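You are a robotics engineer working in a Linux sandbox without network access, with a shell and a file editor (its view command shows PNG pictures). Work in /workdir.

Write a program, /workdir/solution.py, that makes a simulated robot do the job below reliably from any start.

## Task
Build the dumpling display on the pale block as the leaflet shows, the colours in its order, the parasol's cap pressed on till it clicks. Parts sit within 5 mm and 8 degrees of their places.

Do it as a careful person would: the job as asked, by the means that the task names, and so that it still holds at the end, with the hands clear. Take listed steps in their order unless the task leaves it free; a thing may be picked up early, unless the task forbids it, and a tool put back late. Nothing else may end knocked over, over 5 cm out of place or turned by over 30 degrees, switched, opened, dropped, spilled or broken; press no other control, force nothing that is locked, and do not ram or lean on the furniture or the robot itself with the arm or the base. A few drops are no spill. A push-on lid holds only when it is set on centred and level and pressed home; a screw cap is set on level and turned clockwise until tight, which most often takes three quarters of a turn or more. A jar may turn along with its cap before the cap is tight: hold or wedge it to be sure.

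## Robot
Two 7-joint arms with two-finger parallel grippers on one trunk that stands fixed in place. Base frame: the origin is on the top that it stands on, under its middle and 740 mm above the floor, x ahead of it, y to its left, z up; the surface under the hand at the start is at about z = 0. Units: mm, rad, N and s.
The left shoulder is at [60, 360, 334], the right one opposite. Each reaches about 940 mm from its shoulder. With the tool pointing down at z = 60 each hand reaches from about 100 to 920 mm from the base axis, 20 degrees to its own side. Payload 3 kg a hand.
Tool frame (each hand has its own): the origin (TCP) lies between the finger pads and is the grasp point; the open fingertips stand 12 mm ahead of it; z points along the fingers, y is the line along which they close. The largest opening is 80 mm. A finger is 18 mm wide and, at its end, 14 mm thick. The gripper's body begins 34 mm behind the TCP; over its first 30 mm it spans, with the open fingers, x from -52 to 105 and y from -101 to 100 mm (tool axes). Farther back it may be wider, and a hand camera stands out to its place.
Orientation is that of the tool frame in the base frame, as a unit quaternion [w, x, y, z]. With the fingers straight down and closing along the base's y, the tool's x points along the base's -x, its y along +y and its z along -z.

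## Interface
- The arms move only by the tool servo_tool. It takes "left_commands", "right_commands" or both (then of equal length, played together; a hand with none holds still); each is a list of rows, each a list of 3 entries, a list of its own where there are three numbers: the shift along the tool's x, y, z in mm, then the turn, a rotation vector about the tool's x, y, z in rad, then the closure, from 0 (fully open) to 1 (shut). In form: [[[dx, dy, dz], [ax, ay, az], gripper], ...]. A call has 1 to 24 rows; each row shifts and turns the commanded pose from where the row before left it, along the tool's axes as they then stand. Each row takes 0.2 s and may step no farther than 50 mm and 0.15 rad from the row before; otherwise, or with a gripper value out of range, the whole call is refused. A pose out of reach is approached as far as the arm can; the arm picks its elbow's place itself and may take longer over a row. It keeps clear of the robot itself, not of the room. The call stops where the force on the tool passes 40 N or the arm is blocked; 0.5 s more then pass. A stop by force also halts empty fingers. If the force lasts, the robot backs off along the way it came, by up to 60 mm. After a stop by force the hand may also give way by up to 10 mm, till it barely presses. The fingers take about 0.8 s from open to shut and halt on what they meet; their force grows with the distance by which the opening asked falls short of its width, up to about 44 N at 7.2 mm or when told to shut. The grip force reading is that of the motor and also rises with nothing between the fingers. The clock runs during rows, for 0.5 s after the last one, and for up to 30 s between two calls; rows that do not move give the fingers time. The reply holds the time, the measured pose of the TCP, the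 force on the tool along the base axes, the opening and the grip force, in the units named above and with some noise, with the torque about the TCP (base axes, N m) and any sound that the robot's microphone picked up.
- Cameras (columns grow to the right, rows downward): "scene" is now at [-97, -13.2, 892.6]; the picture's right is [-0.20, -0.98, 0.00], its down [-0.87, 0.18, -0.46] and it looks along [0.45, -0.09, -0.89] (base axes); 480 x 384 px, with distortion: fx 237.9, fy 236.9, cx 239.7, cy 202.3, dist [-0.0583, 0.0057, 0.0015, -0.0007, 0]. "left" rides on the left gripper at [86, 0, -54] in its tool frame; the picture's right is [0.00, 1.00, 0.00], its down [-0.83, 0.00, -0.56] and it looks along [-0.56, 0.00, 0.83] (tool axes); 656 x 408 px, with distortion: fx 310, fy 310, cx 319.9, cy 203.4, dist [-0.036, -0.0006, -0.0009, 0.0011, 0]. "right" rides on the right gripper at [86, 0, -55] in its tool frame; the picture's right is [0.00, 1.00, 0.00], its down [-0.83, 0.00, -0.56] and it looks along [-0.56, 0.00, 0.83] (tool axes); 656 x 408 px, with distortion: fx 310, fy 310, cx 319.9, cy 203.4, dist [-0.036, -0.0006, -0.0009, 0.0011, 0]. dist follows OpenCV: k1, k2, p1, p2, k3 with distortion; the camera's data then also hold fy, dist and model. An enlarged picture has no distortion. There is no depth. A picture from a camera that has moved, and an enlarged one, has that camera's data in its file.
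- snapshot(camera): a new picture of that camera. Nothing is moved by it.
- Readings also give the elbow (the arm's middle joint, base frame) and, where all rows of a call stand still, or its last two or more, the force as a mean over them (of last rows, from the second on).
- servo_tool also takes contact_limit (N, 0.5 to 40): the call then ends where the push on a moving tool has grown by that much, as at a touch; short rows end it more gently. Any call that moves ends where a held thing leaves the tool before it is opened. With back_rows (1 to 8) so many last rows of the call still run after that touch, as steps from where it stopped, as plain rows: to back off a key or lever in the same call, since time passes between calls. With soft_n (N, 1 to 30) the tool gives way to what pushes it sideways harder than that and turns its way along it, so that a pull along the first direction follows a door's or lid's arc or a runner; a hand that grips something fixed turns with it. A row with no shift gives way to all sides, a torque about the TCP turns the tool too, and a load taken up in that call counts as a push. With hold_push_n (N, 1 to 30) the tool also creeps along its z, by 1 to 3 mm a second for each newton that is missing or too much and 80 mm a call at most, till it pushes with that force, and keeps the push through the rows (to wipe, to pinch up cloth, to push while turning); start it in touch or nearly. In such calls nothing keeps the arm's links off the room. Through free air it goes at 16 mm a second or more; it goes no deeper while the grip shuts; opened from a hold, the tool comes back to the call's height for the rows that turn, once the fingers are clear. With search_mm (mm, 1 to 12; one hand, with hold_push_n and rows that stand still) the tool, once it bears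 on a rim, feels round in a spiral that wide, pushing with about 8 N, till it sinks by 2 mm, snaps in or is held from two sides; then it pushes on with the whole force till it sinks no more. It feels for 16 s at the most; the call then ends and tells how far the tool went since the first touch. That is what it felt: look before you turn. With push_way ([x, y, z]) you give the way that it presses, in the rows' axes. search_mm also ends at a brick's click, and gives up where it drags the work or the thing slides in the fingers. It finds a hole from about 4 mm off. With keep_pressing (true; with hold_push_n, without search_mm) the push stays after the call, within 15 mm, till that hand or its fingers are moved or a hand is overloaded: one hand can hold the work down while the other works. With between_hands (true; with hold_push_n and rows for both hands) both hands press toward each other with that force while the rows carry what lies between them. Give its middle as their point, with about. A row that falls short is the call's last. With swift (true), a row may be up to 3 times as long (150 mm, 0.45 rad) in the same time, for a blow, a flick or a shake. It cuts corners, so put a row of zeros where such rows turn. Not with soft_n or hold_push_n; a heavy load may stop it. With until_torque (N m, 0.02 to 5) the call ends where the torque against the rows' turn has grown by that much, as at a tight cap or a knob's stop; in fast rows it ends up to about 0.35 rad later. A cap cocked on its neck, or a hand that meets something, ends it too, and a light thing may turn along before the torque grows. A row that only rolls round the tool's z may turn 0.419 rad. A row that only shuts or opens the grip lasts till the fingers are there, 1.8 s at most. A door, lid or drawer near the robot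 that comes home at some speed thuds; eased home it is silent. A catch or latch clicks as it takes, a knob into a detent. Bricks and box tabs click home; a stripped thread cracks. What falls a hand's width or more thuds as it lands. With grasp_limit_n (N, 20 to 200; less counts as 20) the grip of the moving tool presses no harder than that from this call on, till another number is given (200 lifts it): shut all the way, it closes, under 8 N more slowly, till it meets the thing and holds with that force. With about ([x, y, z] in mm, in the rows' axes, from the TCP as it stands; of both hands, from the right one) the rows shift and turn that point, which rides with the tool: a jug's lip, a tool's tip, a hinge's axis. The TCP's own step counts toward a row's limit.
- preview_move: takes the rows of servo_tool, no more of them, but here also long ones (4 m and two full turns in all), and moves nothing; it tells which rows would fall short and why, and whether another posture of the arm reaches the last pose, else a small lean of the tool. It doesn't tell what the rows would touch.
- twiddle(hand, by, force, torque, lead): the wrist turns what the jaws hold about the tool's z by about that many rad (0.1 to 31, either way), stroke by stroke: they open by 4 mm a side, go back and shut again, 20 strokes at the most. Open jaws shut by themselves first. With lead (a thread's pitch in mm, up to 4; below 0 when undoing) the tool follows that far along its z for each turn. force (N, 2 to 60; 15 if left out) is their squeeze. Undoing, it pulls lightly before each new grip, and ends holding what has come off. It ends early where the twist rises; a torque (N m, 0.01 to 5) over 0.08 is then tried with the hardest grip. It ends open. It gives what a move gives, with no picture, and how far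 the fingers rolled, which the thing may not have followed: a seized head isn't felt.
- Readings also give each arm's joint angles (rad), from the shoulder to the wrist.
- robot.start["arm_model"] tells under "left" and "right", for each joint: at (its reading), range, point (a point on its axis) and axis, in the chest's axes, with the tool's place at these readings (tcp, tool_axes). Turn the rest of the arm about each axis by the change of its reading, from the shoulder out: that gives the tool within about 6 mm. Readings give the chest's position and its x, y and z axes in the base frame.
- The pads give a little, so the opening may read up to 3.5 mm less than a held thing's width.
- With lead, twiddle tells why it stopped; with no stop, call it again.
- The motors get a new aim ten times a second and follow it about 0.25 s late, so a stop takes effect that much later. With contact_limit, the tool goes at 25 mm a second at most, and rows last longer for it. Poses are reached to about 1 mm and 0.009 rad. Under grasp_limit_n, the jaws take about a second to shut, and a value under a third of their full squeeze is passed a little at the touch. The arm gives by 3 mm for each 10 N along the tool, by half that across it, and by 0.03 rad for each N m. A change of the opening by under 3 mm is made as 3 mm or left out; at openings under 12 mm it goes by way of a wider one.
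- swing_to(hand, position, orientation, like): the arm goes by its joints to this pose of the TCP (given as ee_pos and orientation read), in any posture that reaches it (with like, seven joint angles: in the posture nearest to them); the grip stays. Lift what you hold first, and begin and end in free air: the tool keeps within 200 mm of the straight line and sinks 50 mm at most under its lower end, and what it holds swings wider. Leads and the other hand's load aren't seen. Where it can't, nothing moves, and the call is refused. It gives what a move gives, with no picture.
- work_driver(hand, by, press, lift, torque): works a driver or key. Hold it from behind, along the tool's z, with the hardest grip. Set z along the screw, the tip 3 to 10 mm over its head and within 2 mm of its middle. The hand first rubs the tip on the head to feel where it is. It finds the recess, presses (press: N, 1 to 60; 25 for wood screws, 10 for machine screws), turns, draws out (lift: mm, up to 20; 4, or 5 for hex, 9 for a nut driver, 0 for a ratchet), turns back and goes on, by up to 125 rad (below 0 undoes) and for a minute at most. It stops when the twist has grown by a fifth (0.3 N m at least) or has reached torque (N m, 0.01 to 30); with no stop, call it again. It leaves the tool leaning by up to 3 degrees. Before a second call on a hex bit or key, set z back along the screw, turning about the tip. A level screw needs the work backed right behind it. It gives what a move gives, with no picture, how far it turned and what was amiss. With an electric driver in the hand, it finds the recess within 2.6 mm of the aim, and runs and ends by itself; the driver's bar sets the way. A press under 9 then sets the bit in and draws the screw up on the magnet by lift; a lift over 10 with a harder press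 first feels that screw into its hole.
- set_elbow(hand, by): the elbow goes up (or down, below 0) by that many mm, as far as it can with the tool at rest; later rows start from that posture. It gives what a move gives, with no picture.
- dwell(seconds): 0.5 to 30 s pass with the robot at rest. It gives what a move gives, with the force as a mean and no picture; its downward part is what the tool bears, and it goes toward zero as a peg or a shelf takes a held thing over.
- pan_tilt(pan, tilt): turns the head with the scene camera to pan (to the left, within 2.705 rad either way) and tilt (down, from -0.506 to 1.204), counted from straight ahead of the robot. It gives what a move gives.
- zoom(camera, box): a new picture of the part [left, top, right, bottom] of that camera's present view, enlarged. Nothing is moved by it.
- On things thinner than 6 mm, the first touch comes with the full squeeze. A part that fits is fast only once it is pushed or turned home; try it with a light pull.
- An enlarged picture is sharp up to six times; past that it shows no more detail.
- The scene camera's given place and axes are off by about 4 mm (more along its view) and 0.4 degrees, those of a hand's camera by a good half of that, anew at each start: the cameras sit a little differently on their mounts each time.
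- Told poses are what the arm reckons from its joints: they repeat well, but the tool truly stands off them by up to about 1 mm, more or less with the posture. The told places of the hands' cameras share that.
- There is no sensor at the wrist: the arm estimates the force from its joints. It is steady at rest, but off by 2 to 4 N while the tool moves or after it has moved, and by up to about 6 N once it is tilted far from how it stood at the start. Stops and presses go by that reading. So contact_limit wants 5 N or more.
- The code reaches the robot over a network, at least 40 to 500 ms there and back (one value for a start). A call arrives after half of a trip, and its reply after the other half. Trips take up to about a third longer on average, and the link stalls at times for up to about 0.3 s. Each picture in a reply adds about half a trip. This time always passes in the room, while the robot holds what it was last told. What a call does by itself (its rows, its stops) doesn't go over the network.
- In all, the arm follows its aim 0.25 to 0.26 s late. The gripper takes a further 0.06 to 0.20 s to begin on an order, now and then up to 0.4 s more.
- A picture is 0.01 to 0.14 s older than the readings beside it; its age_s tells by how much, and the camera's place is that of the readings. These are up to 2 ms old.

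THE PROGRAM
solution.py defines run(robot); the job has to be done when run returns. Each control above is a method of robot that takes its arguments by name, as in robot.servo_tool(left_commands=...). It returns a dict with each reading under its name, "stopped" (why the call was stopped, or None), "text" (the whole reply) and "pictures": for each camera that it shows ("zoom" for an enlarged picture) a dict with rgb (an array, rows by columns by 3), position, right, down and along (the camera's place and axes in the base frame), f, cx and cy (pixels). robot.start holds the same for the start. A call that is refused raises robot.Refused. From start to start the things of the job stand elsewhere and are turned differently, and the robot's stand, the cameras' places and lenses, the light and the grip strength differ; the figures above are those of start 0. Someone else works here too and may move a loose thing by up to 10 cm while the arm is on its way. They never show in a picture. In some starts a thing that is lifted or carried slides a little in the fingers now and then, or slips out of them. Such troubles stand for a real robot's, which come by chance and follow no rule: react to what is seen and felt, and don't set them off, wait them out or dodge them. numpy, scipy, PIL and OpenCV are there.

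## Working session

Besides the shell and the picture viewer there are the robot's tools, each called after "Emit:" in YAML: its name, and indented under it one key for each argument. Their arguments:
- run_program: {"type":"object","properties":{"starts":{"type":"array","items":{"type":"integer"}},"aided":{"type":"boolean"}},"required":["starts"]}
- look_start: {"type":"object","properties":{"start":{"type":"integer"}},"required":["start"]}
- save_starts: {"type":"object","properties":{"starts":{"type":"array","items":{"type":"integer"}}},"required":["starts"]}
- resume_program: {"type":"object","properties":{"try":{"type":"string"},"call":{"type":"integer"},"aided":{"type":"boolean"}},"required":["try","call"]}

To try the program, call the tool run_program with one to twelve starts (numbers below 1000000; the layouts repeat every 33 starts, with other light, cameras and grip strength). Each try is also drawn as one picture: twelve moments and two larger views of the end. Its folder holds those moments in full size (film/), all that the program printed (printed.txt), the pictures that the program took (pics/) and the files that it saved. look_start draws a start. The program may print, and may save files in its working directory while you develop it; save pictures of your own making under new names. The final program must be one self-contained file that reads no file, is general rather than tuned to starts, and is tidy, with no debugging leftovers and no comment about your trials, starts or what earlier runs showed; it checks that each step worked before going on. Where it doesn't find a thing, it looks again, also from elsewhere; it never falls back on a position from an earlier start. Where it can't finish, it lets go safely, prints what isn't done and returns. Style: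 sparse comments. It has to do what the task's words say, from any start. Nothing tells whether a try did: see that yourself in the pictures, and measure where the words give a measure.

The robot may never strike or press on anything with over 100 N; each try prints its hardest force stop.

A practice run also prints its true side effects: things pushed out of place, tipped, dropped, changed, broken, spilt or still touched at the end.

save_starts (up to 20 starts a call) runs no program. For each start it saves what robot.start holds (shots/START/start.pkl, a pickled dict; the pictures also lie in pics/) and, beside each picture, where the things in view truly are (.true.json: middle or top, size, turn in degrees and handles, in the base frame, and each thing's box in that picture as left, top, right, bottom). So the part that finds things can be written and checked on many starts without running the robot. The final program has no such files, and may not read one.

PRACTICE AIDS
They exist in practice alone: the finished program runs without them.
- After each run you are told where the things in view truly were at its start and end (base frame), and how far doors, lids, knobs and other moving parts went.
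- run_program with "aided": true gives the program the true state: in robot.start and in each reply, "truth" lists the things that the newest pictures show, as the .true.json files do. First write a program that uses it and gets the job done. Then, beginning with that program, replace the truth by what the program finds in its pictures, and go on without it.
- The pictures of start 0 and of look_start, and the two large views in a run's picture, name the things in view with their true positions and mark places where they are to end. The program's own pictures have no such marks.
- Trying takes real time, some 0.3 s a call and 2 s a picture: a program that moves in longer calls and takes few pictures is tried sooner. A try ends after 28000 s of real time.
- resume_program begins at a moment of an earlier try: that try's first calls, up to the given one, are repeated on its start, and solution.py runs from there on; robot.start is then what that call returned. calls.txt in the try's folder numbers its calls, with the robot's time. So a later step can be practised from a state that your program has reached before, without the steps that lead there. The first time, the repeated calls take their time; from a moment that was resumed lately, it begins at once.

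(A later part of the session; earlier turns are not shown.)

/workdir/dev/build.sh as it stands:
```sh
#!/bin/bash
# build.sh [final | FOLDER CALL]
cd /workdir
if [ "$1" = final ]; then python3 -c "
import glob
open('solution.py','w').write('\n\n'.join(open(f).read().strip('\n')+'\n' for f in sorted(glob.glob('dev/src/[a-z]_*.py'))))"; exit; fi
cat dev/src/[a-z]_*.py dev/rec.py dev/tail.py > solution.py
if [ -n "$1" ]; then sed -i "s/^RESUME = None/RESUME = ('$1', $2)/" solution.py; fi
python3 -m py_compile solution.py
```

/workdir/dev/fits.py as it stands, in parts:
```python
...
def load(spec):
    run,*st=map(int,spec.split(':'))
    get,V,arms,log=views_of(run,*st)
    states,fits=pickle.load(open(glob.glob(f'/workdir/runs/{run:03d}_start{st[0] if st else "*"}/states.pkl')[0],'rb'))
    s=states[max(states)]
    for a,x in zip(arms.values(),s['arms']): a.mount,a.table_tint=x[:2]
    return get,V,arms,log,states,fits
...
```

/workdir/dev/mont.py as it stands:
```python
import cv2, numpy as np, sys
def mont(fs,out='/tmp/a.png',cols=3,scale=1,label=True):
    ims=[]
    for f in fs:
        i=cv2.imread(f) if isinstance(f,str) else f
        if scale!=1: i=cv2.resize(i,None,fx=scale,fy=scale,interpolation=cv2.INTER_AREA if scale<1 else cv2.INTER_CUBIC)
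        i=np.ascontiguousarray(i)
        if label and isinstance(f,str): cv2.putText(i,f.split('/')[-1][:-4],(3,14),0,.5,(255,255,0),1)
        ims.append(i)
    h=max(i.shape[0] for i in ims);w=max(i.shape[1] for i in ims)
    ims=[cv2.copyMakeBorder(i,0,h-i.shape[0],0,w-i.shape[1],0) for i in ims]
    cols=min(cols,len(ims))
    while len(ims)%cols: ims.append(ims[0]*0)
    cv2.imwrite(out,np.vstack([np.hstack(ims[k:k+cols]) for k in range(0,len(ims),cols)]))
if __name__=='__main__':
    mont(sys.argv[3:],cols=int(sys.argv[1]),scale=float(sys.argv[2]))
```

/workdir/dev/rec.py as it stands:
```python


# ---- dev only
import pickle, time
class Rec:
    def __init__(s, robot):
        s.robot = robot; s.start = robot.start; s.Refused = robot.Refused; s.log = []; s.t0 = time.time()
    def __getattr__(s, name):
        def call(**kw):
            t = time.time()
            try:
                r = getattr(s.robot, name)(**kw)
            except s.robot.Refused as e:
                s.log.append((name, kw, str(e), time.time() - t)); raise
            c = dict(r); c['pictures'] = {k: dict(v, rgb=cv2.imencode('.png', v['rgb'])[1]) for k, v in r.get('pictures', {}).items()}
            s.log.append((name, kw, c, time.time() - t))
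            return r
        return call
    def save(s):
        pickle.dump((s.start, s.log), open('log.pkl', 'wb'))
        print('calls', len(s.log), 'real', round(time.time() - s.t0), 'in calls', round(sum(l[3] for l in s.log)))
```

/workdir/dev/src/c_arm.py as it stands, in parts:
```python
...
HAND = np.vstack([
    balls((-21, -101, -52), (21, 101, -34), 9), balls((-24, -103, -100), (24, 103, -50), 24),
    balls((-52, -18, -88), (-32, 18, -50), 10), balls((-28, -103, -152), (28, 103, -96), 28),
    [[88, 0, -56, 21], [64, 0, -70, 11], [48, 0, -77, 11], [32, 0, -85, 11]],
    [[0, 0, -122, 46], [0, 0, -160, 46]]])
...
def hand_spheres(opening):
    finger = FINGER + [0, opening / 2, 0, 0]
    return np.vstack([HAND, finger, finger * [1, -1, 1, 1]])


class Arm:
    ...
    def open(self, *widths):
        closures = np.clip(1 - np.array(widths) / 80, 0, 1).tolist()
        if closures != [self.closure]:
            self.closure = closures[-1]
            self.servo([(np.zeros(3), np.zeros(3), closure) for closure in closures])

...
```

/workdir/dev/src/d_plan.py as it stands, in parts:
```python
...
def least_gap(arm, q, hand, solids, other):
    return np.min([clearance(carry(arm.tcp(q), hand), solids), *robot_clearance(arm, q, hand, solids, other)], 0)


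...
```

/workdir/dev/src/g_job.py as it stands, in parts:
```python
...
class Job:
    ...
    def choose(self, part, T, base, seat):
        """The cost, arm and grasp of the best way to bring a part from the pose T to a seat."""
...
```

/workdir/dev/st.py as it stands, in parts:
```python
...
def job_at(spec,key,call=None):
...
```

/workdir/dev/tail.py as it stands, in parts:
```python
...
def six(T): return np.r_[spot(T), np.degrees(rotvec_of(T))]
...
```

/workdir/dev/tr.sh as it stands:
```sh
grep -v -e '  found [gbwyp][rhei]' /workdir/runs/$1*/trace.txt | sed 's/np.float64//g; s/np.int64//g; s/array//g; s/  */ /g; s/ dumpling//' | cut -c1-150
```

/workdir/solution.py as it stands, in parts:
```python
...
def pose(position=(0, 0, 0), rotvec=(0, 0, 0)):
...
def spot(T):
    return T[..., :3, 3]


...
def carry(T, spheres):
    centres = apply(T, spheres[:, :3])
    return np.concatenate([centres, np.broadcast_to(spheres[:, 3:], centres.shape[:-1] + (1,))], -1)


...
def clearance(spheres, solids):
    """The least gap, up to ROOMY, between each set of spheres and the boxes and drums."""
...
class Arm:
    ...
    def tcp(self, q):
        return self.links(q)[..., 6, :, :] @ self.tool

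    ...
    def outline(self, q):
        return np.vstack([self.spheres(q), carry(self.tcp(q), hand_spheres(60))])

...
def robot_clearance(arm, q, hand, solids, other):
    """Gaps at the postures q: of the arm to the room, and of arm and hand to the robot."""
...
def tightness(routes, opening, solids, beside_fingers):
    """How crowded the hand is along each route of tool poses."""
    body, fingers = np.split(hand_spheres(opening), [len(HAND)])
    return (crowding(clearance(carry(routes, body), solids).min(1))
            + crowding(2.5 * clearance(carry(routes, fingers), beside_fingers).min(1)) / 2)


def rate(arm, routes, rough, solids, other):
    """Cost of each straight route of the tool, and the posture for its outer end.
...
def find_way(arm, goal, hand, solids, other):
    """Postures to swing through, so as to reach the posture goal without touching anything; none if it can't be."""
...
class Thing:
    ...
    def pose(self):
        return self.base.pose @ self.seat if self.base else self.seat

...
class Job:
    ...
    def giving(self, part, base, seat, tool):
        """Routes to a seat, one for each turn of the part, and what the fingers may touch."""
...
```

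```bash
cd /workdir; dev/build.sh; cat dev/lib.py; cat > /tmp/d1.py <<'EOF'
import sys; sys.path.insert(0,'/workdir')
from dev.st import *
import solution as S
def case(key,call,idx,side,inh,opening,w):
    j=job_at('22',key,call-110)
    p=j.parts[idx]; arm=j.arms[side]
    arm.held=p; arm.in_hand=pose(inh[:3],np.radians(inh[3:])); p.base=p.seat=None
    routes,mates=j.giving(p,*p.home,inv(arm.in_hand))
    solids,other=j.solids(),j.other(arm)
    rough=tightness(routes,opening,solids,j.solids(mates))
    cost,post=rate(arm,routes,rough,solids,other.outline(other.q))
    print(call,'rough',rough.min(),'cost',np.sort(cost)[:4], 'q',arm.q, 'tcp',spot(arm.pose))
    for b in np.argsort(cost)[:min(2,np.isfinite(cost).sum())]:
        hand=arm.hand(); o=other.outline(other.q)
        ends=np.array([arm.q,post[b]])
        print(' goal',post[b],spot(arm.tcp(post[b])),'hand gap',clearance(carry(arm.tcp(ends),hand),solids),'robot',robot_clearance(arm,ends,hand,solids,o), len(find_way(arm,post[b],hand,solids,o)))
    return j
case(346,353,16,1,[-49.6,0.6,49.2,-100.9,100.7,-42.],52,0)
case(346,368,16,0,[11.4,0.4,73.6,0.3,-165.,0.1],26,0)
case(346,401,16,1,[49.3,-0.7,50.2,-101.,-100.7,41.6],52,0)
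case(346,436,16,0,[37.2,0.2,63.7,0.2,-149.7,-0.3],26,0)
case(499,506,18,1,[-9.,0.,34.6,0.,165.2,0.3],36,0)
EOF
python3 - < /tmp/d1.py
```

```text
import sys,glob,pickle,time,json,types
sys.path.insert(0,'/workdir/dev')
for f in sorted(glob.glob('/workdir/dev/src/[a-z]_*.py')): exec(compile(open(f).read(),f,'exec'))
from mont import mont
np.set_printoptions(precision=2,suppress=True,linewidth=170)
class Rb:
    def __init__(s,start): s.start=start
def views_of(run,start=None):
    s,log=pickle.load(open(glob.glob(f'/workdir/runs/{run:03d}_start{"*" if start is None else start}/log.pkl')[0],'rb'))[:2]
    arms={k:Arm(Rb(s),k) for k in('left','right')}; V={}
    for i,(n,k,r,t) in enumerate(log):
        if isinstance(r,str): continue
        if 'left_ee_pos' in r:
            for a in arms.values(): a.read(r)
        for c,p in r['pictures'].items():
            V[i+1]=(dict(p,rgb=cv2.imdecode(p['rgb'],1)),k.get('camera'),{k:(a.pose,a.width) for k,a in arms.items()},c)
    def get(i):
        p,cam,st,c=V[i]; a=arms.get(cam)
        if a: a.pose,a.width=st[cam]
        return View(p,a)
    return get,V,arms,log
def show(v,items,k=2,box=None,gamma=.7,mask=False):
    im=(255*(v.rgb[:,:,::-1]/255.)**gamma).astype(np.uint8)
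    if mask: im[v.open_parts()<.5]//=2
    im=cv2.resize(im,None,fx=k,fy=k,interpolation=cv2.INTER_CUBIC); U=[]
    for sh,T in items:
        l=Outline(v,sh,T,v.open_parts()); U.append(l.pixels)
        for u in l.pixels: cv2.circle(im,tuple(np.round((u+.5)*k-.5).astype(int)),1 if k>1 else 0,(0,255,0),-1)
    if box=='auto':
        U=np.vstack(U); 
        if not len(U): return im
        box=[*np.maximum(U.min(0)-25,0),*(U.max(0)+25)]
    if box is not None: b=(np.array(box)*k).astype(int); im=im[b[1]:b[3],b[0]:b[2]]
    return im
def six(T): return np.r_[spot(T),np.degrees(rotvec_of(T))]
def topdown(v,z=10,s=2.4,X0=760,X1=20,Y0=300,Y1=-760):
    y,x=np.meshgrid(np.arange(Y0,Y1,-s),np.arange(X0,X1,-s)); P=np.stack([x,y,x*0+z],-1)
    return v.sample(v.rgb,v.project(P))[:,:,::-1].copy(), (lambda p:(int((Y0-p[1])/s),int((X0-p[0])/s)))
SURV=[4,5,8,10,11,14,17,20,26,28,30]
353 rough inf cost [inf] q [ 0.2  0.2  0.   2.4 -0.2  1.3 -0.2] tcp [ 385.9 -317.8  143.3]
368 rough 0.10827498447923392 cost [1.1] q [ 0.9  0.7  0.2  1.6 -0.3  0.6  0.3] tcp [ 380.5 -309.1  147.1]
 goal [ 0.8 -0.1 -0.1  2.8  0.7  0.3 -1.5] [359.7 105.7 132.2] hand gap [30.  18.5] robot (array([30., 30.]), array([99.5, 90.6])) 0
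401 rough inf cost [inf] q [ 0.3  0.2 -0.   2.4 -0.2  1.3 -3.3] tcp [ 386.1 -317.7  143.8]
436 rough 1.4048534947121975e-06 cost [1.2] q [ 0.6  0.8  0.6  1.7 -1.   0.4  0.8] tcp [ 388.6 -320.4  145.5]
 goal [ 0.6 -0.   0.1  2.8  1.4  0.4 -2.2] [359.5  97.6 131.9] hand gap [30.  18.5] robot (array([30., 30.]), array([133.8,  89.2])) 0
506 rough 0.00646643502330994 cost [0.2 0.2 0.2 0.3] q [ 1.1 -0.   0.1  2.9 -0.7  0.4 -0.8] tcp [186.4 -61.2  89.9]
 goal [ 0.5 -0.1  0.   2.4 -0.1  1.1 -0.2] [ 423.2 -150.9  256.1] hand gap [30.  26.5] robot (array([16., 30.]), array([ 68.9, 226.6])) 0
 goal [ 0.5 -0.1 -0.   2.4 -0.   1.1 -0. ] [ 433.4 -164.4  256.1] hand gap [30.  26.5] robot (array([16., 30.]), array([ 68.9, 228.9])) 0
```

```bash
cd /workdir; cat > /tmp/d1.py <<'EOF'
import sys; sys.path.insert(0,'/workdir')
from dev.st import *
import dev.lib as L
def case(key,call,idx,side,inh,opening,w):
    j=job_at('22',key,call-110)
    p=j.parts[idx]; arm=j.arms[side]
    arm.held=p; arm.in_hand=pose(inh[:3],np.radians(inh[3:])); p.base=p.seat=None
    routes,mates=j.giving(p,*p.home,inv(arm.in_hand))
    solids,other=j.solids(),j.other(arm)
    body, fingers = np.split(hand_spheres(opening), [len(HAND)])
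    print(call,'body',clearance(carry(routes, body), solids).min(1).max(),'fingers',clearance(carry(routes, fingers), j.solids(mates)).min(1).max())
    rough=tightness(routes,opening,solids,j.solids(mates))
    cost,post=rate(arm,routes,rough,solids,other.outline(other.q))
    print(call,'rough',rough.min(),'cost',np.sort(cost)[:4], 'q',arm.q, 'tcp',spot(arm.pose),'other',spot(other.pose))
    old=L.swing_is_clear
    def spy(arm,a,b,hand,solids,other):
        v=old(arm,a,b,hand,solids,other)
        q = np.linspace(a, b, int(np.abs(b - a).sum() * 25) + 3)
        path, gap = spot(arm.tcp(q)), least_gap(arm, q, hand, solids, other)
        i=gap.argmin(); r=robot_clearance(arm,q[i:i+1],hand,solids,other)
        print('   ',v,path[0].round(),path[-1].round(),'gaps',gap[0].round(),gap.min().round(),gap[-1].round(),'at',path[i].round(),'hand',clearance(carry(arm.tcp(q[i:i+1]),hand),solids).round(),r[0].round(),r[1].round(),'bulge',norm(path - np.linspace(path[0], path[-1], len(q)), axis=1).max().round())
        return v
    L.swing_is_clear=spy
    for b in np.argsort(cost)[:min(1,np.isfinite(cost).sum())]:
        hand=arm.hand(); o=other.outline(other.q)
        print(len(find_way(arm,post[b],hand,solids,o)))
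    L.swing_is_clear=old
    return j
case(346,353,16,1,[-49.6,0.6,49.2,-100.9,100.7,-42.],52,0)
case(346,368,16,0,[11.4,0.4,73.6,0.3,-165.,0.1],26,0)
case(499,506,18,1,[-9.,0.,34.6,0.,165.2,0.3],36,0)
j=job_at('22',346,346-110); p=j.parts[16]
c,a,g=j.choose(p,p.pose,*p.home); print(c,a.side,six(g.tool))
routes,mates=j.giving(p,*p.home,g.tool)
body, fingers = np.split(hand_spheres(g.opening), [len(HAND)])
print('body',clearance(carry(routes, body), j.solids([p])).min(1).max(),'fingers',clearance(carry(routes, fingers), j.solids(mates)).min(1).max())
EOF
python3 - < /tmp/d1.py
```

```text
353 body 1.5010912123023754 fingers -4.029946690960225
353 rough inf cost [inf] q [ 0.24  0.15  0.    2.43 -0.21  1.32 -0.15] tcp [ 385.9 -317.8  143.3] other [399.8 340.  599.6]
368 body 16.31181912233725 fingers 30.0
368 rough 0.10827498447923392 cost [1.14] q [ 0.93  0.71  0.22  1.62 -0.28  0.57  0.27] tcp [ 380.5 -309.1  147.1] other [ 400.1 -340.   600. ]
    False [ 381. -309.  147.] [360. 106. 132.] gaps 30.0 -8.0 18.0 at [379.  49. 140.] hand [-8.] [30.] [142.] bulge 37.0
    False [ 381. -309.  147.] [360. 106. 132.] gaps 30.0 -8.0 18.0 at [379.  49. 140.] hand [-8.] [30.] [142.] bulge 37.0
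    False [ 381. -309.  147.] [350.  52. 242.] gaps 30.0 10.0 17.0 at [360.  30. 245.] hand [10.] [30.] [165.] bulge 46.0
    False [ 381. -309.  147.] [360. 106. 182.] gaps 30.0 2.0 19.0 at [374.  78. 187.] hand [2.] [30.] [128.] bulge 50.0
    True [ 381. -309.  147.] [ 381. -309.  197.] gaps 30.0 30.0 30.0 at [ 381. -309.  147.] hand [30.] [30.] [99.] bulge 1.0
    False [ 381. -309.  197.] [360. 106. 132.] gaps 30.0 -9.0 18.0 at [378.  50. 143.] hand [-9.] [30.] [140.] bulge 35.0
    True [ 381. -309.  147.] [ 377. -285.  197.] gaps 30.0 30.0 30.0 at [ 381. -309.  147.] hand [30.] [30.] [99.] bulge 1.0
    False [ 377. -285.  197.] [360. 106. 132.] gaps 30.0 -10.0 18.0 at [377.  49. 143.] hand [-10.] [30.] [141.] bulge 30.0
    True [ 381. -309.  147.] [342.  12. 322.] gaps 30.0 30.0 30.0 at [ 381. -309.  147.] hand [30.] [30.] [99.] bulge 48.0
    False [342.  12. 322.] [360. 106. 132.] gaps 30.0 -14.0 18.0 at [360.  70. 171.] hand [-14.] [30.] [114.] bulge 23.0
    True [ 381. -309.  147.] [360. 106. 242.] gaps 30.0 23.0 27.0 at [371.  89. 246.] hand [23.] [30.] [138.] bulge 66.0
    False [360. 106. 242.] [360. 106. 132.] gaps 27.0 6.0 18.0 at [361.  95. 186.] hand [6.] [30.] [103.] bulge 11.0
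    True [ 381. -309.  147.] [361.  26. 320.] gaps 30.0 30.0 30.0 at [ 381. -309.  147.] hand [30.] [30.] [99.] bulge 52.0
    False [361.  26. 320.] [360. 106. 132.] gaps 30.0 -13.0 18.0 at [363.  70. 172.] hand [-13.] [30.] [115.] bulge 24.0
    True [ 381. -309.  147.] [ 381. -309.  257.] gaps 30.0 30.0 30.0 at [ 381. -309.  147.] hand [30.] [30.] [99.] bulge 3.0
    False [ 381. -309.  257.] [360. 106. 132.] gaps 30.0 -10.0 18.0 at [377.  48. 147.] hand [-10.] [30.] [141.] bulge 36.0
    True [ 381. -309.  147.] [334. -32. 412.] gaps 30.0 30.0 30.0 at [ 381. -309.  147.] hand [30.] [30.] [99.] bulge 49.0
    False [334. -32. 412.] [360. 106. 132.] gaps 30.0 -13.0 18.0 at [364.  70. 164.] hand [-13.] [30.] [115.] bulge 41.0
    True [ 381. -309.  147.] [ 373. -255.  257.] gaps 30.0 30.0 30.0 at [ 381. -309.  147.] hand [30.] [30.] [99.] bulge 5.0
    False [ 373. -255.  257.] [360. 106. 132.] gaps 30.0 -12.0 18.0 at [374.  52. 147.] hand [-12.] [30.] [138.] bulge 27.0
    True [ 381. -309.  147.] [360. 106. 322.] gaps 30.0 30.0 30.0 at [ 381. -309.  147.] hand [30.] [30.] [99.] bulge 79.0
    False [360. 106. 322.] [360. 106. 132.] gaps 30.0 -9.0 18.0 at [364.  81. 211.] hand [-9.] [30.] [116.] bulge 25.0
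    True [ 381. -309.  147.] [320.  -7. 320.] gaps 30.0 30.0 30.0 at [ 381. -309.  147.] hand [30.] [30.] [99.] bulge 45.0
    False [320.  -7. 320.] [360. 106. 132.] gaps 30.0 -13.0 18.0 at [356.  70. 164.] hand [-13.] [30.] [112.] bulge 24.0
    False [ 381. -309.  197.] [360. 106. 132.] gaps 30.0 -9.0 18.0 at [378.  50. 143.] hand [-9.] [30.] [140.] bulge 35.0
    True [ 381. -309.  147.] [ 368. -215.  337.] gaps 30.0 30.0 30.0 at [ 381. -309.  147.] hand [30.] [30.] [99.] bulge 14.0
    False [ 368. -215.  337.] [360. 106. 132.] gaps 30.0 -7.0 18.0 at [371.  58. 152.] hand [-7.] [30.] [131.] bulge 33.0
    True [ 381. -309.  147.] [301.  93. 320.] gaps 30.0 30.0 30.0 at [ 381. -309.  147.] hand [30.] [30.] [99.] bulge 82.0
    False [301.  93. 320.] [360. 106. 132.] gaps 30.0 -6.0 18.0 at [347.  80. 186.] hand [-6.] [30.] [100.] bulge 29.0
    False [ 377. -285.  197.] [360. 106. 132.] gaps 30.0 -10.0 18.0 at [377.  49. 143.] hand [-10.] [30.] [141.] bulge 30.0
    False [342.  12. 322.] [360. 106. 132.] gaps 30.0 -14.0 18.0 at [360.  70. 171.] hand [-14.] [30.] [114.] bulge 23.0
    False [360. 106. 242.] [360. 106. 132.] gaps 27.0 6.0 18.0 at [361.  95. 186.] hand [6.] [30.] [103.] bulge 11.0
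    False [ 381. -309.  197.] [350.  52. 242.] gaps 30.0 11.0 17.0 at [358.  33. 246.] hand [11.] [30.] [162.] bulge 39.0
    False [361.  26. 320.] [360. 106. 132.] gaps 30.0 -13.0 18.0 at [363.  70. 172.] hand [-13.] [30.] [115.] bulge 24.0
    True [361.  26. 320.] [350.  52. 242.] gaps 30.0 17.0 17.0 at [350.  52. 242.] hand [17.] [30.] [142.] bulge 3.0
    False [350.  52. 242.] [360. 106. 132.] gaps 17.0 -14.0 18.0 at [356.  72. 181.] hand [-14.] [30.] [113.] bulge 10.0
    False [ 381. -309.  197.] [360. 106. 182.] gaps 30.0 1.0 19.0 at [373.  78. 189.] hand [1.] [30.] [128.] bulge 44.0
    True [ 381. -309.  147.] [361.  26. 450.] gaps 30.0 30.0 30.0 at [ 381. -309.  147.] hand [30.] [30.] [99.] bulge 63.0
    False [361.  26. 450.] [360. 106. 132.] gaps 30.0 -11.0 18.0 at [365.  75. 164.] hand [-11.] [30.] [112.] bulge 54.0
    False [360. 106. 242.] [360. 106. 182.] gaps 27.0 16.0 19.0 at [360. 103. 209.] hand [16.] [30.] [107.] bulge 3.0
    False [342.  12. 322.] [360. 106. 182.] gaps 30.0 -9.0 19.0 at [360.  78. 212.] hand [-9.] [30.] [121.] bulge 10.0
    False [361.  26. 320.] [360. 106. 182.] gaps 30.0 -8.0 19.0 at [363.  79. 213.] hand [-8.] [30.] [123.] bulge 11.0
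    False [ 377. -285.  197.] [360. 106. 182.] gaps 30.0 1.0 19.0 at [374.  75. 189.] hand [1.] [30.] [130.] bulge 40.0
    False [ 381. -309.  257.] [360. 106. 132.] gaps 30.0 -10.0 18.0 at [377.  48. 147.] hand [-10.] [30.] [141.] bulge 36.0
    False [334. -32. 412.] [360. 106. 132.] gaps 30.0 -13.0 18.0 at [364.  70. 164.] hand [-13.] [30.] [115.] bulge 41.0
    False [ 373. -255.  257.] [360. 106. 132.] gaps 30.0 -12.0 18.0 at [374.  52. 147.] hand [-12.] [30.] [138.] bulge 27.0
    True [ 381. -309.  147.] [360. 106. 412.] gaps 30.0 30.0 30.0 at [ 381. -309.  147.] hand [30.] [30.] [99.] bulge 88.0
    False [360. 106. 412.] [360. 106. 132.] gaps 30.0 -10.0 18.0 at [367.  78. 183.] hand [-10.] [30.] [113.] bulge 45.0
    False [360. 106. 322.] [360. 106. 132.] gaps 30.0 -9.0 18.0 at [364.  81. 211.] hand [-9.] [30.] [116.] bulge 25.0
    True [ 381. -309.  147.] [320.  -7. 450.] gaps 30.0 30.0 30.0 at [ 381. -309.  147.] hand [30.] [30.] [99.] bulge 58.0
    False [320.  -7. 450.] [360. 106. 132.] gaps 30.0 -14.0 18.0 at [362.  73. 163.] hand [-14.] [30.] [112.] bulge 53.0
    True [ 381. -309.  147.] [268.  66. 320.] gaps 30.0 29.0 30.0 at [309.  -7. 330.] hand [30.] [29.] [198.] bulge 74.0
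    False [268.  66. 320.] [360. 106. 132.] gaps 30.0 -5.0 18.0 at [344.  78. 172.] hand [-5.] [30.] [99.] bulge 32.0
    True [ 381. -309.  147.] [ 362. -171.  427.] gaps 30.0 30.0 30.0 at [ 381. -309.  147.] hand [30.] [30.] [99.] bulge 30.0
    False [ 362. -171.  427.] [360. 106. 132.] gaps 30.0 -9.0 18.0 at [368.  73. 150.] hand [-9.] [30.] [117.] bulge 46.0
    False [ 381. -309.  257.] [360. 106. 182.] gaps 30.0 0.0 19.0 at [373.  77. 192.] hand [0.] [30.] [129.] bulge 40.0
    False [320.  -7. 320.] [360. 106. 132.] gaps 30.0 -13.0 18.0 at [356.  70. 164.] hand [-13.] [30.] [112.] bulge 24.0
    False [ 373. -255.  257.] [360. 106. 182.] gaps 30.0 -0.0 19.0 at [373.  75. 192.] hand [-0.] [30.] [130.] bulge 32.0
    False [320.  -7. 320.] [360. 106. 182.] gaps 30.0 -11.0 19.0 at [356.  75. 210.] hand [-11.] [30.] [122.] bulge 12.0
    False [334. -32. 412.] [360. 106. 182.] gaps 30.0 -8.0 19.0 at [364.  74. 215.] hand [-8.] [30.] [126.] bulge 25.0
    False [360. 106. 322.] [360. 106. 182.] gaps 30.0 9.0 19.0 at [362.  97. 222.] hand [9.] [30.] [115.] bulge 11.0
    False [ 368. -215.  337.] [360. 106. 132.] gaps 30.0 -7.0 18.0 at [371.  58. 152.] hand [-7.] [30.] [131.] bulge 33.0
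    False [301.  93. 320.] [360. 106. 132.] gaps 30.0 -6.0 18.0 at [347.  80. 186.] hand [-6.] [30.] [100.] bulge 29.0
    False [350.  52. 242.] [360. 106. 132.] gaps 17.0 -14.0 18.0 at [356.  72. 181.] hand [-14.] [30.] [113.] bulge 10.0
    False [301.  93. 320.] [360. 106. 182.] gaps 30.0 5.0 19.0 at [345.  91. 222.] hand [5.] [30.] [107.] bulge 14.0
    False [ 368. -215.  337.] [360. 106. 182.] gaps 30.0 -2.0 19.0 at [372.  72. 198.] hand [-2.] [30.] [133.] bulge 27.0
    False [361.  26. 450.] [360. 106. 132.] gaps 30.0 -11.0 18.0 at [365.  75. 164.] hand [-11.] [30.] [112.] bulge 54.0
    True [ 381. -309.  147.] [301.  93. 450.] gaps 30.0 30.0 30.0 at [ 381. -309.  147.] hand [30.] [30.] [99.] bulge 92.0
    False [301.  93. 450.] [360. 106. 132.] gaps 30.0 -13.0 18.0 at [358.  73. 178.] hand [-13.] [30.] [109.] bulge 60.0
    False [350.  52. 242.] [360. 106. 182.] gaps 17.0 -10.0 19.0 at [356.  77. 212.] hand [-10.] [30.] [120.] bulge 2.0
    True [ 381. -309.  147.] [268.  66. 450.] gaps 30.0 30.0 30.0 at [ 381. -309.  147.] hand [30.] [30.] [99.] bulge 86.0
    False [268.  66. 450.] [360. 106. 132.] gaps 30.0 -14.0 18.0 at [355.  73. 172.] hand [-14.] [30.] [107.] bulge 60.0
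    False [ 381. -309.  147.] [320.  -7. 580.] gaps 30.0 20.0 30.0 at [ 409. -210.  366.] hand [30.] [30.] [20.] bulge 72.0
    True [ 381. -309.  147.] [361.  26. 580.] gaps 30.0 22.0 30.0 at [ 429. -202.  359.] hand [30.] [30.] [22.] bulge 75.0
    False [361.  26. 580.] [360. 106. 132.] gaps 30.0 -9.0 18.0 at [368.  75. 159.] hand [-9.] [30.] [113.] bulge 91.0
    False [360. 106. 412.] [360. 106. 132.] gaps 30.0 -10.0 18.0 at [367.  78. 183.] hand [-10.] [30.] [113.] bulge 45.0
    False [320.  -7. 450.] [360. 106. 132.] gaps 30.0 -14.0 18.0 at [362.  73. 163.] hand [-14.] [30.] [112.] bulge 53.0
    False [268.  66. 320.] [360. 106. 132.] gaps 30.0 -5.0 18.0 at [344.  78. 172.] hand [-5.] [30.] [99.] bulge 32.0
    False [ 362. -171.  427.] [360. 106. 132.] gaps 30.0 -9.0 18.0 at [368.  73. 150.] hand [-9.] [30.] [117.] bulge 46.0
    False [361.  26. 450.] [360. 106. 182.] gaps 30.0 -5.0 19.0 at [366.  78. 218.] hand [-5.] [30.] [125.] bulge 33.0
    False [320.  -7. 450.] [360. 106. 182.] gaps 30.0 -8.0 19.0 at [362.  79. 212.] hand [-8.] [30.] [122.] bulge 33.0
    False [268.  66. 320.] [360. 106. 182.] gaps 30.0 2.0 19.0 at [341.  86. 215.] hand [2.] [30.] [106.] bulge 17.0
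    False [ 362. -171.  427.] [360. 106. 182.] gaps 30.0 -2.0 19.0 at [371.  75. 203.] hand [-2.] [30.] [130.] bulge 33.0
    False [360. 106. 412.] [360. 106. 182.] gaps 30.0 4.0 19.0 at [366.  91. 223.] hand [4.] [30.] [119.] bulge 26.0
    False [301.  93. 450.] [360. 106. 132.] gaps 30.0 -13.0 18.0 at [358.  73. 178.] hand [-13.] [30.] [109.] bulge 60.0
    True [ 381. -309.  147.] [268.  66. 580.] gaps 30.0 30.0 30.0 at [ 381. -309.  147.] hand [30.] [30.] [99.] bulge 95.0
    False [268.  66. 580.] [360. 106. 132.] gaps 30.0 -13.0 18.0 at [363.  74. 164.] hand [-13.] [30.] [110.] bulge 96.0
    False [268.  66. 450.] [360. 106. 132.] gaps 30.0 -14.0 18.0 at [355.  73. 172.] hand [-14.] [30.] [107.] bulge 60.0
    True [ 381. -309.  147.] [301.  93. 580.] gaps 30.0 30.0 30.0 at [ 381. -309.  147.] hand [30.] [30.] [99.] bulge 98.0
    False [301.  93. 580.] [360. 106. 132.] gaps 30.0 -12.0 18.0 at [365.  75. 165.] hand [-12.] [30.] [111.] bulge 97.0
    False [ 381. -309.  147.] [238.  48. 580.] gaps 30.0 10.0 14.0 at [297. -29. 544.] hand [30.] [10.] [179.] bulge 96.0
    True [ 377. -285.  197.] [320.  -7. 580.] gaps 30.0 30.0 30.0 at [ 377. -285.  197.] hand [30.] [30.] [107.] bulge 58.0
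    False [320.  -7. 580.] [360. 106. 132.] gaps 30.0 -10.0 18.0 at [367.  74. 159.] hand [-10.] [30.] [113.] bulge 89.0
    False [361.  26. 580.] [360. 106. 132.] gaps 30.0 -9.0 18.0 at [368.  75. 159.] hand [-9.] [30.] [113.] bulge 91.0
    False [268.  66. 450.] [360. 106. 182.] gaps 30.0 -5.0 19.0 at [354.  84. 217.] hand [-5.] [30.] [115.] bulge 38.0
    False [301.  93. 450.] [360. 106. 182.] gaps 30.0 -2.0 19.0 at [357.  86. 220.] hand [-2.] [30.] [116.] bulge 37.0
    True [ 381. -309.  147.] [241. 160. 450.] gaps 30.0 30.0 30.0 at [ 381. -309.  147.] hand [30.] [30.] [99.] bulge 130.0
    False [241. 160. 450.] [360. 106. 132.] gaps 30.0 -12.0 18.0 at [351.  76. 190.] hand [-12.] [30.] [103.] bulge 73.0
    True [ 381. -309.  147.] [216. 140. 450.] gaps 30.0 26.0 30.0 at [322. -14. 445.] hand [30.] [26.] [206.] bulge 124.0
    False [216. 140. 450.] [360. 106. 132.] gaps 30.0 -10.0 18.0 at [350.  78. 176.] hand [-10.] [30.] [100.] bulge 75.0
    False [361.  26. 580.] [360. 106. 182.] gaps 30.0 -4.0 19.0 at [371.  76. 218.] hand [-4.] [30.] [129.] bulge 63.0
    False [ 381. -309.  147.] [194. 126. 450.] gaps 30.0 3.0 30.0 at [298. -33. 448.] hand [30.] [3.] [197.] bulge 124.0
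    False [268.  66. 580.] [360. 106. 132.] gaps 30.0 -13.0 18.0 at [363.  74. 164.] hand [-13.] [30.] [110.] bulge 96.0
    False [301.  93. 580.] [360. 106. 132.] gaps 30.0 -12.0 18.0 at [365.  75. 165.] hand [-12.] [30.] [111.] bulge 97.0
    False [ 377. -285.  197.] [238.  48. 580.] gaps 30.0 9.0 14.0 at [297. -29. 540.] hand [30.] [9.] [179.] bulge 78.0
    False [ 373. -255.  257.] [238.  48. 580.] gaps 30.0 6.0 14.0 at [296. -30. 536.] hand [30.] [6.] [180.] bulge 59.0
    False [ 368. -215.  337.] [238.  48. 580.] gaps 30.0 3.0 14.0 at [294. -33. 534.] hand [30.] [3.] [178.] bulge 38.0
    False [320.  -7. 580.] [360. 106. 132.] gaps 30.0 -10.0 18.0 at [367.  74. 159.] hand [-10.] [30.] [113.] bulge 89.0
    False [ 381. -309.  197.] [238.  48. 580.] gaps 30.0 8.0 14.0 at [298. -33. 545.] hand [30.] [8.] [174.] bulge 84.0
    False [ 362. -171.  427.] [238.  48. 580.] gaps 30.0 -1.0 14.0 at [294. -38. 538.] hand [30.] [-1.] [173.] bulge 20.0
    True [ 381. -309.  147.] [216. 140. 580.] gaps 30.0 30.0 30.0 at [325. -12. 532.] hand [30.] [30.] [186.] bulge 124.0
    False [216. 140. 580.] [360. 106. 132.] gaps 30.0 -13.0 18.0 at [360.  75. 170.] hand [-13.] [30.] [108.] bulge 110.0
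    True [ 381. -309.  147.] [241. 160. 580.] gaps 30.0 30.0 30.0 at [ 381. -309.  147.] hand [30.] [30.] [99.] bulge 128.0
    False [241. 160. 580.] [360. 106. 132.] gaps 30.0 -13.0 18.0 at [362.  75. 172.] hand [-13.] [30.] [109.] bulge 109.0
    False [ 381. -309.  147.] [194. 126. 580.] gaps 30.0 12.0 30.0 at [306. -25. 534.] hand [30.] [12.] [179.] bulge 125.0
    False [ 381. -309.  257.] [238.  48. 580.] gaps 30.0 5.0 14.0 at [294. -34. 550.] hand [30.] [5.] [173.] bulge 71.0
    False [241. 160. 450.] [360. 106. 132.] gaps 30.0 -12.0 18.0 at [351.  76. 190.] hand [-12.] [30.] [103.] bulge 73.0
    False [216. 140. 450.] [360. 106. 132.] gaps 30.0 -10.0 18.0 at [350.  78. 176.] hand [-10.] [30.] [100.] bulge 75.0
    True [320.  -7. 450.] [238.  48. 580.] gaps 30.0 14.0 14.0 at [238.  48. 580.] hand [30.] [14.] [259.] bulge 8.0
    False [238.  48. 580.] [360. 106. 132.] gaps 14.0 -14.0 18.0 at [362.  75. 163.] hand [-14.] [30.] [109.] bulge 96.0
    False [268.  66. 580.] [360. 106. 182.] gaps 30.0 -6.0 19.0 at [363.  81. 217.] hand [-6.] [30.] [122.] bulge 69.0
    False [301.  93. 580.] [360. 106. 182.] gaps 30.0 -4.0 19.0 at [365.  83. 215.] hand [-4.] [30.] [120.] bulge 69.0
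    False [320.  -7. 580.] [360. 106. 182.] gaps 30.0 -7.0 19.0 at [369.  75. 216.] hand [-7.] [30.] [128.] bulge 63.0
    False [ 377. -285.  197.] [194. 126. 450.] gaps 30.0 1.0 30.0 at [297. -31. 444.] hand [30.] [1.] [200.] bulge 103.0
    True [320.  -7. 320.] [194. 126. 450.] gaps 30.0 30.0 30.0 at [320.  -7. 320.] hand [30.] [30.] [199.] bulge 20.0
    False [194. 126. 450.] [360. 106. 132.] gaps 30.0 -10.0 18.0 at [348.  77. 174.] hand [-10.] [30.] [100.] bulge 77.0
    False [241. 160. 450.] [360. 106. 182.] gaps 30.0 4.0 19.0 at [351.  92. 222.] hand [4.] [30.] [108.] bulge 47.0
    False [216. 140. 450.] [360. 106. 182.] gaps 30.0 1.0 19.0 at [347.  88. 223.] hand [1.] [30.] [109.] bulge 49.0
    False [216. 140. 580.] [360. 106. 132.] gaps 30.0 -13.0 18.0 at [360.  75. 170.] hand [-13.] [30.] [108.] bulge 110.0
    False [241. 160. 580.] [360. 106. 132.] gaps 30.0 -13.0 18.0 at [362.  75. 172.] hand [-13.] [30.] [109.] bulge 109.0
    False [ 377. -285.  197.] [194. 126. 580.] gaps 30.0 9.0 30.0 at [308. -29. 525.] hand [30.] [9.] [176.] bulge 105.0
    False [ 373. -255.  257.] [194. 126. 580.] gaps 30.0 5.0 30.0 at [305. -31. 520.] hand [30.] [5.] [175.] bulge 82.0
    True [320.  -7. 450.] [194. 126. 580.] gaps 30.0 30.0 30.0 at [320.  -7. 450.] hand [30.] [30.] [217.] bulge 15.0
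    False [194. 126. 580.] [360. 106. 132.] gaps 30.0 -13.0 18.0 at [359.  72. 173.] hand [-13.] [30.] [109.] bulge 110.0
    False [238.  48. 580.] [360. 106. 132.] gaps 14.0 -14.0 18.0 at [362.  75. 163.] hand [-14.] [30.] [109.] bulge 96.0
    False [241. 160. 580.] [360. 106. 182.] gaps 30.0 -2.0 19.0 at [361.  85. 221.] hand [-2.] [30.] [118.] bulge 79.0
    False [216. 140. 580.] [360. 106. 182.] gaps 30.0 -4.0 19.0 at [359.  84. 219.] hand [-4.] [30.] [117.] bulge 80.0
    False [194. 126. 450.] [360. 106. 132.] gaps 30.0 -10.0 18.0 at [348.  77. 174.] hand [-10.] [30.] [100.] bulge 77.0
    False [238.  48. 580.] [360. 106. 182.] gaps 14.0 -7.0 19.0 at [362.  81. 216.] hand [-7.] [30.] [121.] bulge 69.0
    False [194. 126. 450.] [360. 106. 182.] gaps 30.0 -0.0 19.0 at [346.  87. 222.] hand [-0.] [30.] [108.] bulge 52.0
    False [194. 126. 580.] [360. 106. 132.] gaps 30.0 -13.0 18.0 at [359.  72. 173.] hand [-13.] [30.] [109.] bulge 110.0
    False [194. 126. 580.] [360. 106. 182.] gaps 30.0 -4.0 19.0 at [358.  84. 217.] hand [-4.] [30.] [116.] bulge 81.0
0
506 body 21.44207387111483 fingers 14.974416611100008
506 rough 0.00646643502330994 cost [0.24 0.24 0.25 0.25] q [ 1.08 -0.02  0.1   2.88 -0.69  0.41 -0.79] tcp [186.4 -61.2  89.9] other [400.4 340.1 600.1]
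    False [187. -61.  90.] [ 423. -151.  256.] gaps 16.0 -12.0 26.0 at [330. -82. 159.] hand [-12.] [30.] [155.] bulge 40.0
    False [187. -61.  90.] [ 423. -151.  256.] gaps 16.0 -12.0 26.0 at [330. -82. 159.] hand [-12.] [30.] [155.] bulge 40.0
    False [187. -61.  90.] [ 411. -129.  306.] gaps 16.0 -12.0 30.0 at [314. -66. 164.] hand [-12.] [30.] [150.] bulge 47.0
    False [187. -61.  90.] [ 423. -151.  306.] gaps 16.0 -12.0 30.0 at [315. -70. 160.] hand [-12.] [30.] [146.] bulge 49.0
    False [187. -61.  90.] [421. -92. 320.] gaps 16.0 -14.0 30.0 at [307. -45. 165.] hand [-14.] [30.] [152.] bulge 45.0
    False [187. -61.  90.] [ 349. -146.  320.] gaps 16.0 -4.0 30.0 at [291. -74. 173.] hand [-4.] [30.] [124.] bulge 47.0
    False [187. -61.  90.] [ 316. -107.  320.] gaps 16.0 10.0 30.0 at [233. -55. 129.] hand [30.] [10.] [92.] bulge 40.0
    False [187. -61.  90.] [380. -43. 320.] gaps 16.0 -5.0 30.0 at [295. -29. 175.] hand [-5.] [21.] [152.] bulge 38.0
    False [187. -61.  90.] [ 397. -103.  366.] gaps 16.0 -12.0 30.0 at [301. -49. 167.] hand [-12.] [30.] [148.] bulge 58.0
    False [187. -61.  90.] [ 423. -151.  366.] gaps 16.0 -12.0 30.0 at [306. -59. 163.] hand [-12.] [30.] [143.] bulge 62.0
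    False [187. -61.  90.] [320.   8. 320.] gaps 16.0 -1.0 21.0 at [236. -30. 135.] hand [30.] [-1.] [112.] bulge 34.0
    False [187. -61.  90.] [ 277. -199.  320.] gaps 16.0 16.0 30.0 at [ 275. -100.  185.] hand [16.] [30.] [98.] bulge 57.0
    False [187. -61.  90.] [ 252. -170.  320.] gaps 16.0 14.0 30.0 at [233. -70. 144.] hand [30.] [14.] [81.] bulge 49.0
    False [187. -61.  90.] [ 216. -139.  320.] gaps 16.0 4.0 26.0 at [239. -81. 215.] hand [30.] [4.] [90.] bulge 43.0
    False [187. -61.  90.] [421. -92. 450.] gaps 16.0 -7.0 30.0 at [296. -29. 169.] hand [-7.] [23.] [150.] bulge 77.0
    False [187. -61.  90.] [380. -43. 450.] gaps 16.0 1.0 30.0 at [287. -17. 179.] hand [1.] [12.] [152.] bulge 70.0
    False [187. -61.  90.] [ 349. -146.  450.] gaps 16.0 1.0 30.0 at [287. -49. 177.] hand [1.] [23.] [132.] bulge 80.0
    False [187. -61.  90.] [ 316. -107.  450.] gaps 16.0 5.0 30.0 at [236. -44. 135.] hand [30.] [5.] [100.] bulge 74.0
    False [187. -61.  90.] [ 423. -151.  446.] gaps 16.0 -11.0 30.0 at [303. -46. 166.] hand [-11.] [30.] [146.] bulge 83.0
    False [187. -61.  90.] [377. -68. 446.] gaps 16.0 -3.0 30.0 at [298. -31. 176.] hand [-3.] [22.] [158.] bulge 76.0
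    False [187. -61.  90.] [317.  -9. 370.] gaps 16.0 0.0 18.0 at [238. -29. 145.] hand [30.] [0.] [111.] bulge 42.0
    False [187. -61.  90.] [320.   8. 450.] gaps 16.0 -3.0 13.0 at [235. -26. 136.] hand [30.] [-3.] [112.] bulge 65.0
    False [187. -61.  90.] [ 252. -170.  450.] gaps 16.0 6.0 30.0 at [247. -53. 160.] hand [30.] [6.] [100.] bulge 83.0
    False [187. -61.  90.] [ 277. -199.  450.] gaps 16.0 11.0 30.0 at [276. -65. 182.] hand [11.] [20.] [114.] bulge 90.0
    False [187. -61.  90.] [ 216. -139.  450.] gaps 16.0 -11.0 18.0 at [261. -80. 346.] hand [30.] [-11.] [163.] bulge 78.0
    False [187. -61.  90.] [ 423. -151.  536.] gaps 16.0 -9.0 30.0 at [300. -32. 168.] hand [-9.] [26.] [151.] bulge 111.0
    False [187. -61.  90.] [356. -28. 536.] gaps 16.0 -2.0 30.0 at [289. -11. 174.] hand [-2.] [13.] [163.] bulge 101.0
    False [187. -61.  90.] [ 316. -107.  580.] gaps 16.0 2.0 30.0 at [237. -34. 133.] hand [30.] [2.] [107.] bulge 115.0
    False [187. -61.  90.] [380. -43. 580.] gaps 16.0 1.0 30.0 at [232. -30. 123.] hand [30.] [1.] [108.] bulge 112.0
    False [187. -61.  90.] [320.   8. 580.] gaps 16.0 -4.0 11.0 at [235. -20. 134.] hand [30.] [-4.] [116.] bulge 106.0
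    False [187. -61.  90.] [ 349. -146.  580.] gaps 16.0 2.0 30.0 at [289. -27. 179.] hand [2.] [16.] [145.] bulge 121.0
    False [187. -61.  90.] [ 252. -170.  580.] gaps 16.0 2.0 27.0 at [241. -38. 145.] hand [30.] [2.] [105.] bulge 124.0
    False [187. -61.  90.] [421. -92. 580.] gaps 16.0 -6.0 30.0 at [295. -10. 172.] hand [-6.] [17.] [159.] bulge 120.0
    False [187. -61.  90.] [ 216. -139.  580.] gaps 16.0 -18.0 11.0 at [257. -91. 514.] hand [30.] [-18.] [226.] bulge 119.0
    False [187. -61.  90.] [ 277. -199.  580.] gaps 16.0 7.0 30.0 at [238. -45. 133.] hand [30.] [7.] [100.] bulge 131.0
0
5.3610711097756605 right [   0.      0.     70.    100.84 -100.84   41.77]
body 1.4665298898262318 fingers -3.6687810464217225
```

```bash
cd /workdir; dev/tr.sh 022 | sed -n '/INSTALL 12/,/INSTALL 16/p' | grep -v -e settled -e 'fit block' | cut -c1-110
```

```text
256 425s INSTALL 12 pink
256 425s take pink left [ 1.9 0. 20.7 -0. -165. -0. ] at [382.8 221. 3.9]
259 431s fit pink 0.88 d [-0.9 1.4 -0. ] [0. 0. 0.]
260 434s slide 9 off [ 0.7 -0.3 -0.1] F [0.7, 0.5, 0.9] w 42.8 
261 436s took w 30.1 inhand [ -3. 0.4 20.5 0.1 164.8 0.2]
262 437s give pink stick
265 440s held d [-0.5 0.6 -0. ] [-0.1 -0. -0.1]
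266 440s fit stick 0.85 d [1.2 0.6 0. ] [ 0.1 -0.9 -0. ]
268 445s slide 8 off [-0.7 0.5 0. ] F [-0.1, -0.8, -0.3] w 30.1 
269 447s slide 8 off [ 0.7 -0.1 -0.2] F [0.4, -0.5, -0.2] w 30.1 
272 450s fit stick 0.65 d [-0.9 1.9 -0.1] [ 0.8 -1.7 -0.1]
272 450s fit pink 0.87 d [ 0.5 -0.3 -0.7] [-0.8 -0.8 -0. ]
272 450s beside 4.3 base [ 0.8 -1.7]
272 450s take pink left [ 1.9 0. 20.7 -0. -165. -0. ] at [356.2 43.4 121.5]
274 452s fit stick 0.68 d [ 0.1 0.1 -0.1] [-0. -0.1 -0.2]
274 452s fit pink 0.85 d [ 0.8 -0.4 -0.5] [-0.8 -1. -0. ]
275 456s slide 9 off [ 0.8 -0. -0.4] F [1.1, -0.1, 0.4] w 43.1 
276 457s took w 30.1 inhand [ -2.6 -0.1 20.4 -0.2 165.2 0.3]
277 458s slide 8 off [-0.5 0.4 -0.1] F [1.7, 0.4, 1.8] w 30.1 
280 462s fit stick 0.69 d [-1. 1.5 -0.1] [ 0.5 -1.5 0. ]
280 462s fit pink 0.89 d [ 0.5 -0.2 -0.5] [-0.6 -1. -0. ]
280 462s beside 4.2 base [ 0.5 -1.5]
280 462s take pink left [ 1.9 0. 20.7 -0. -165. -0. ] at [356.4 43.7 121.7]
282 463s fit stick 0.67 d [-0.1 0. -0.1] [-0.1 -0.1 0. ]
282 463s fit pink 0.85 d [ 0.8 -0.2 -0.5] [-0.5 -1.1 -0. ]
283 467s slide 9 off [ 0. -0.5 -0.1] F [0.6, -0.5, 0.6] w 43.1 
284 468s took w 30.1 inhand [ -3.5 0.3 20.6 0.2 165. 0.5]
285 470s slide 8 off [-0.3 0. -0.3] F [1.4, -0.4, 0.8] w 30.1 
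288 473s fit stick 0.63 d [-1. 2. -0.1] [ 0.8 -1.5 -0.1]
288 473s fit pink 0.86 d [ 0.6 -0.2 -0.6] [-0.8 -1.1 -0. ]
288 473s beside 4.1 base [ 0.8 -1.5]
288 473s take pink left [ 1.9 0. 20.7 -0. -165. -0. ] at [356.3 43.6 121.7]
290 474s fit stick 0.65 d [-0. -0.1 -0.2] [-0.1 -0. -0.2]
290 474s fit pink 0.82 d [ 0.6 -0. -1. ] [-0. -0.2 -0. ]
291 478s slide 9 off [ 0.1 1.1 -0.3] F [1.7, 0.0, 0.0] w 43.1 
292 480s took w 30.1 inhand [ -3.4 -0.9 20.3 -0.3 165.1 -0.1]
293 481s slide 8 off [-0.1 -0.7 0.7] F [0.9, -0.1, 0.2] w 30.1 
296 484s fit stick 0.67 d [-1.1 1.6 -0.1] [ 0.5 -1.6 -0. ]
296 484s fit pink 0.88 d [ 0.6 -0.2 -0.8] [-0.6 -1.1 -0. ]
296 484s beside 4.1 base [ 0.5 -1.6]
296 484s INSTALL 13 green
297 489s take green right [ -1. 0. 17.4 0. 165. 0. ] at [214.9 322.9 4. ]
300 494s fit green 0.82 d [-0.7 -0.7 -0.5] [0. 0. 0.]
301 497s slide 9 off [-0.3 0.7 -0.5] F [-0.9, -0.7, -1.2] w 43.4 
302 499s took w 29.8 inhand [ 3.7 0.4 16.2 0.1 -165.1 0.1]
303 501s give green stick
306 505s held d [-0.5 0.3 0.1] [-0.3 0.2 0. ]
307 505s fit stick 0.81 d [-0.5 1.3 -0.1] [0.4 0.2 0. ]
310 511s slide 8 off [-0.3 0.3 -0.5] F [-0.5, 0.5, -1.0] w 29.8 
311 512s slide 8 off [ 0.2 -0.7 -0.1] F [-0.3, 0.2, -0.8] w 29.8 
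314 515s fit stick 0.73 d [-1.7 0.8 0. ] [ 0.7 0.9 -0.1]
314 515s fit green 0.86 d [ 0.2 -0.1 -0.3] [-1. -1.4 -0. ]
314 515s beside 0.5 base [0.6 0.9]
314 515s INSTALL 14 pink
314 515s take pink right [ -1.9 0. 20.7 0. 165. 0. ] at [229. 383.2 4. ]
317 523s fit pink 0.90 d [-1.2 -0.5 -0.3] [0. 0. 0.]
318 527s slide 9 off [ 0.2 0. -0.2] F [0.2, 0.8, 0.5] w 42.8 
319 528s took w 30.1 inhand [ 3.5 0.2 20.3 0.1 -164.7 0.2]
320 530s give pink stick
323 535s held d [ 0.4 0.2 -0.2] [-0.2 0.2 -0. ]
324 535s fit stick 0.86 d [-0.9 1.5 -0. ] [ 0.6 0.4 -0.3]
326 540s slide 8 off [-0. 1.1 0.2] F [1.0, 1.5, -0.5] w 30.1 
327 541s slide 8 off [ 0.3 -0.2 0.6] F [1.3, -0.3, -0.4] w 30.1 
330 544s fit stick 0.77 d [-0.1 -0.4 -0.1] [-0.5 -0.1 -0.3]
330 544s fit pink 0.86 d [-0.1 0.5 -0.4] [ 0.1 -0.2 0. ]
330 544s beside 1.3 base [-0.5 -0.1]
330 544s INSTALL 15 green
331 549s take green left [ 1.9 0. 20.7 -0. -165. -0. ] at [349.7 355.3 4. ]
333 553s fit green 0.90 d [-1.8 2.7 -0.1] [0. 0. 0.]
334 556s slide 9 off [-0.5 -0.5 -0.5] F [1.0, 1.5, 0.4] w 43.1 
335 557s took w 30.1 inhand [ -4. -0.2 20. -0.6 165. -0.1]
336 559s give green stick
339 563s held d [-1. 0.2 -0.2] [ 0.2 0.1 -0. ]
340 563s fit stick 0.74 d [ 0. 0.1 -0. ] [ 0. 0. -0.]
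342 568s slide 8 off [ 0.2 0.6 -0.4] F [0.1, -1.3, 0.2] w 30.1 
343 569s slide 8 off [-0. -0. -0.7] F [0.6, -0.3, -0.2] w 30.1 
346 572s fit stick 0.70 d [ 0.9 -0.1 -0. ] [-0.1 -0.6 -0.2]
346 572s fit green 0.90 d [-0.1 -0.3 -0.6] [0.1 0.6 0. ]
346 572s beside 0.4 base [-0.1 -0.6]
346 572s INSTALL 16 sign
```

```bash
cd /workdir; python3 - <<'EOF'
import pickle,collections,numpy as np
s,log=pickle.load(open('runs/022_start6/log.pkl','rb'))[:2]
D=collections.defaultdict(list); t0=None
for n,k,r,t in log:
    if isinstance(r,str): D[n+' refused'].append((t,0,0)); continue
    dt=r['t']-t0 if t0 and 't' in r else 0
    t0=r.get('t',t0)
    D[n+(' contact' if 'contact_limit' in k else '')].append((t,len(r['pictures']),dt))
for n,v in D.items(): v=np.array(v); print(n,len(v),v.sum(0).round(),v.mean(0).round(2))
EOF
```

```text
swing_to 109 [323.   0. 306.] [2.96 0.   2.81]
zoom 109 [143. 109.   0.] [1.31 1.   0.  ]
servo_tool contact 67 [250.   0. 185.] [3.73 0.   2.76]
servo_tool 186 [354.   0. 275.] [1.9  0.   1.48]
```

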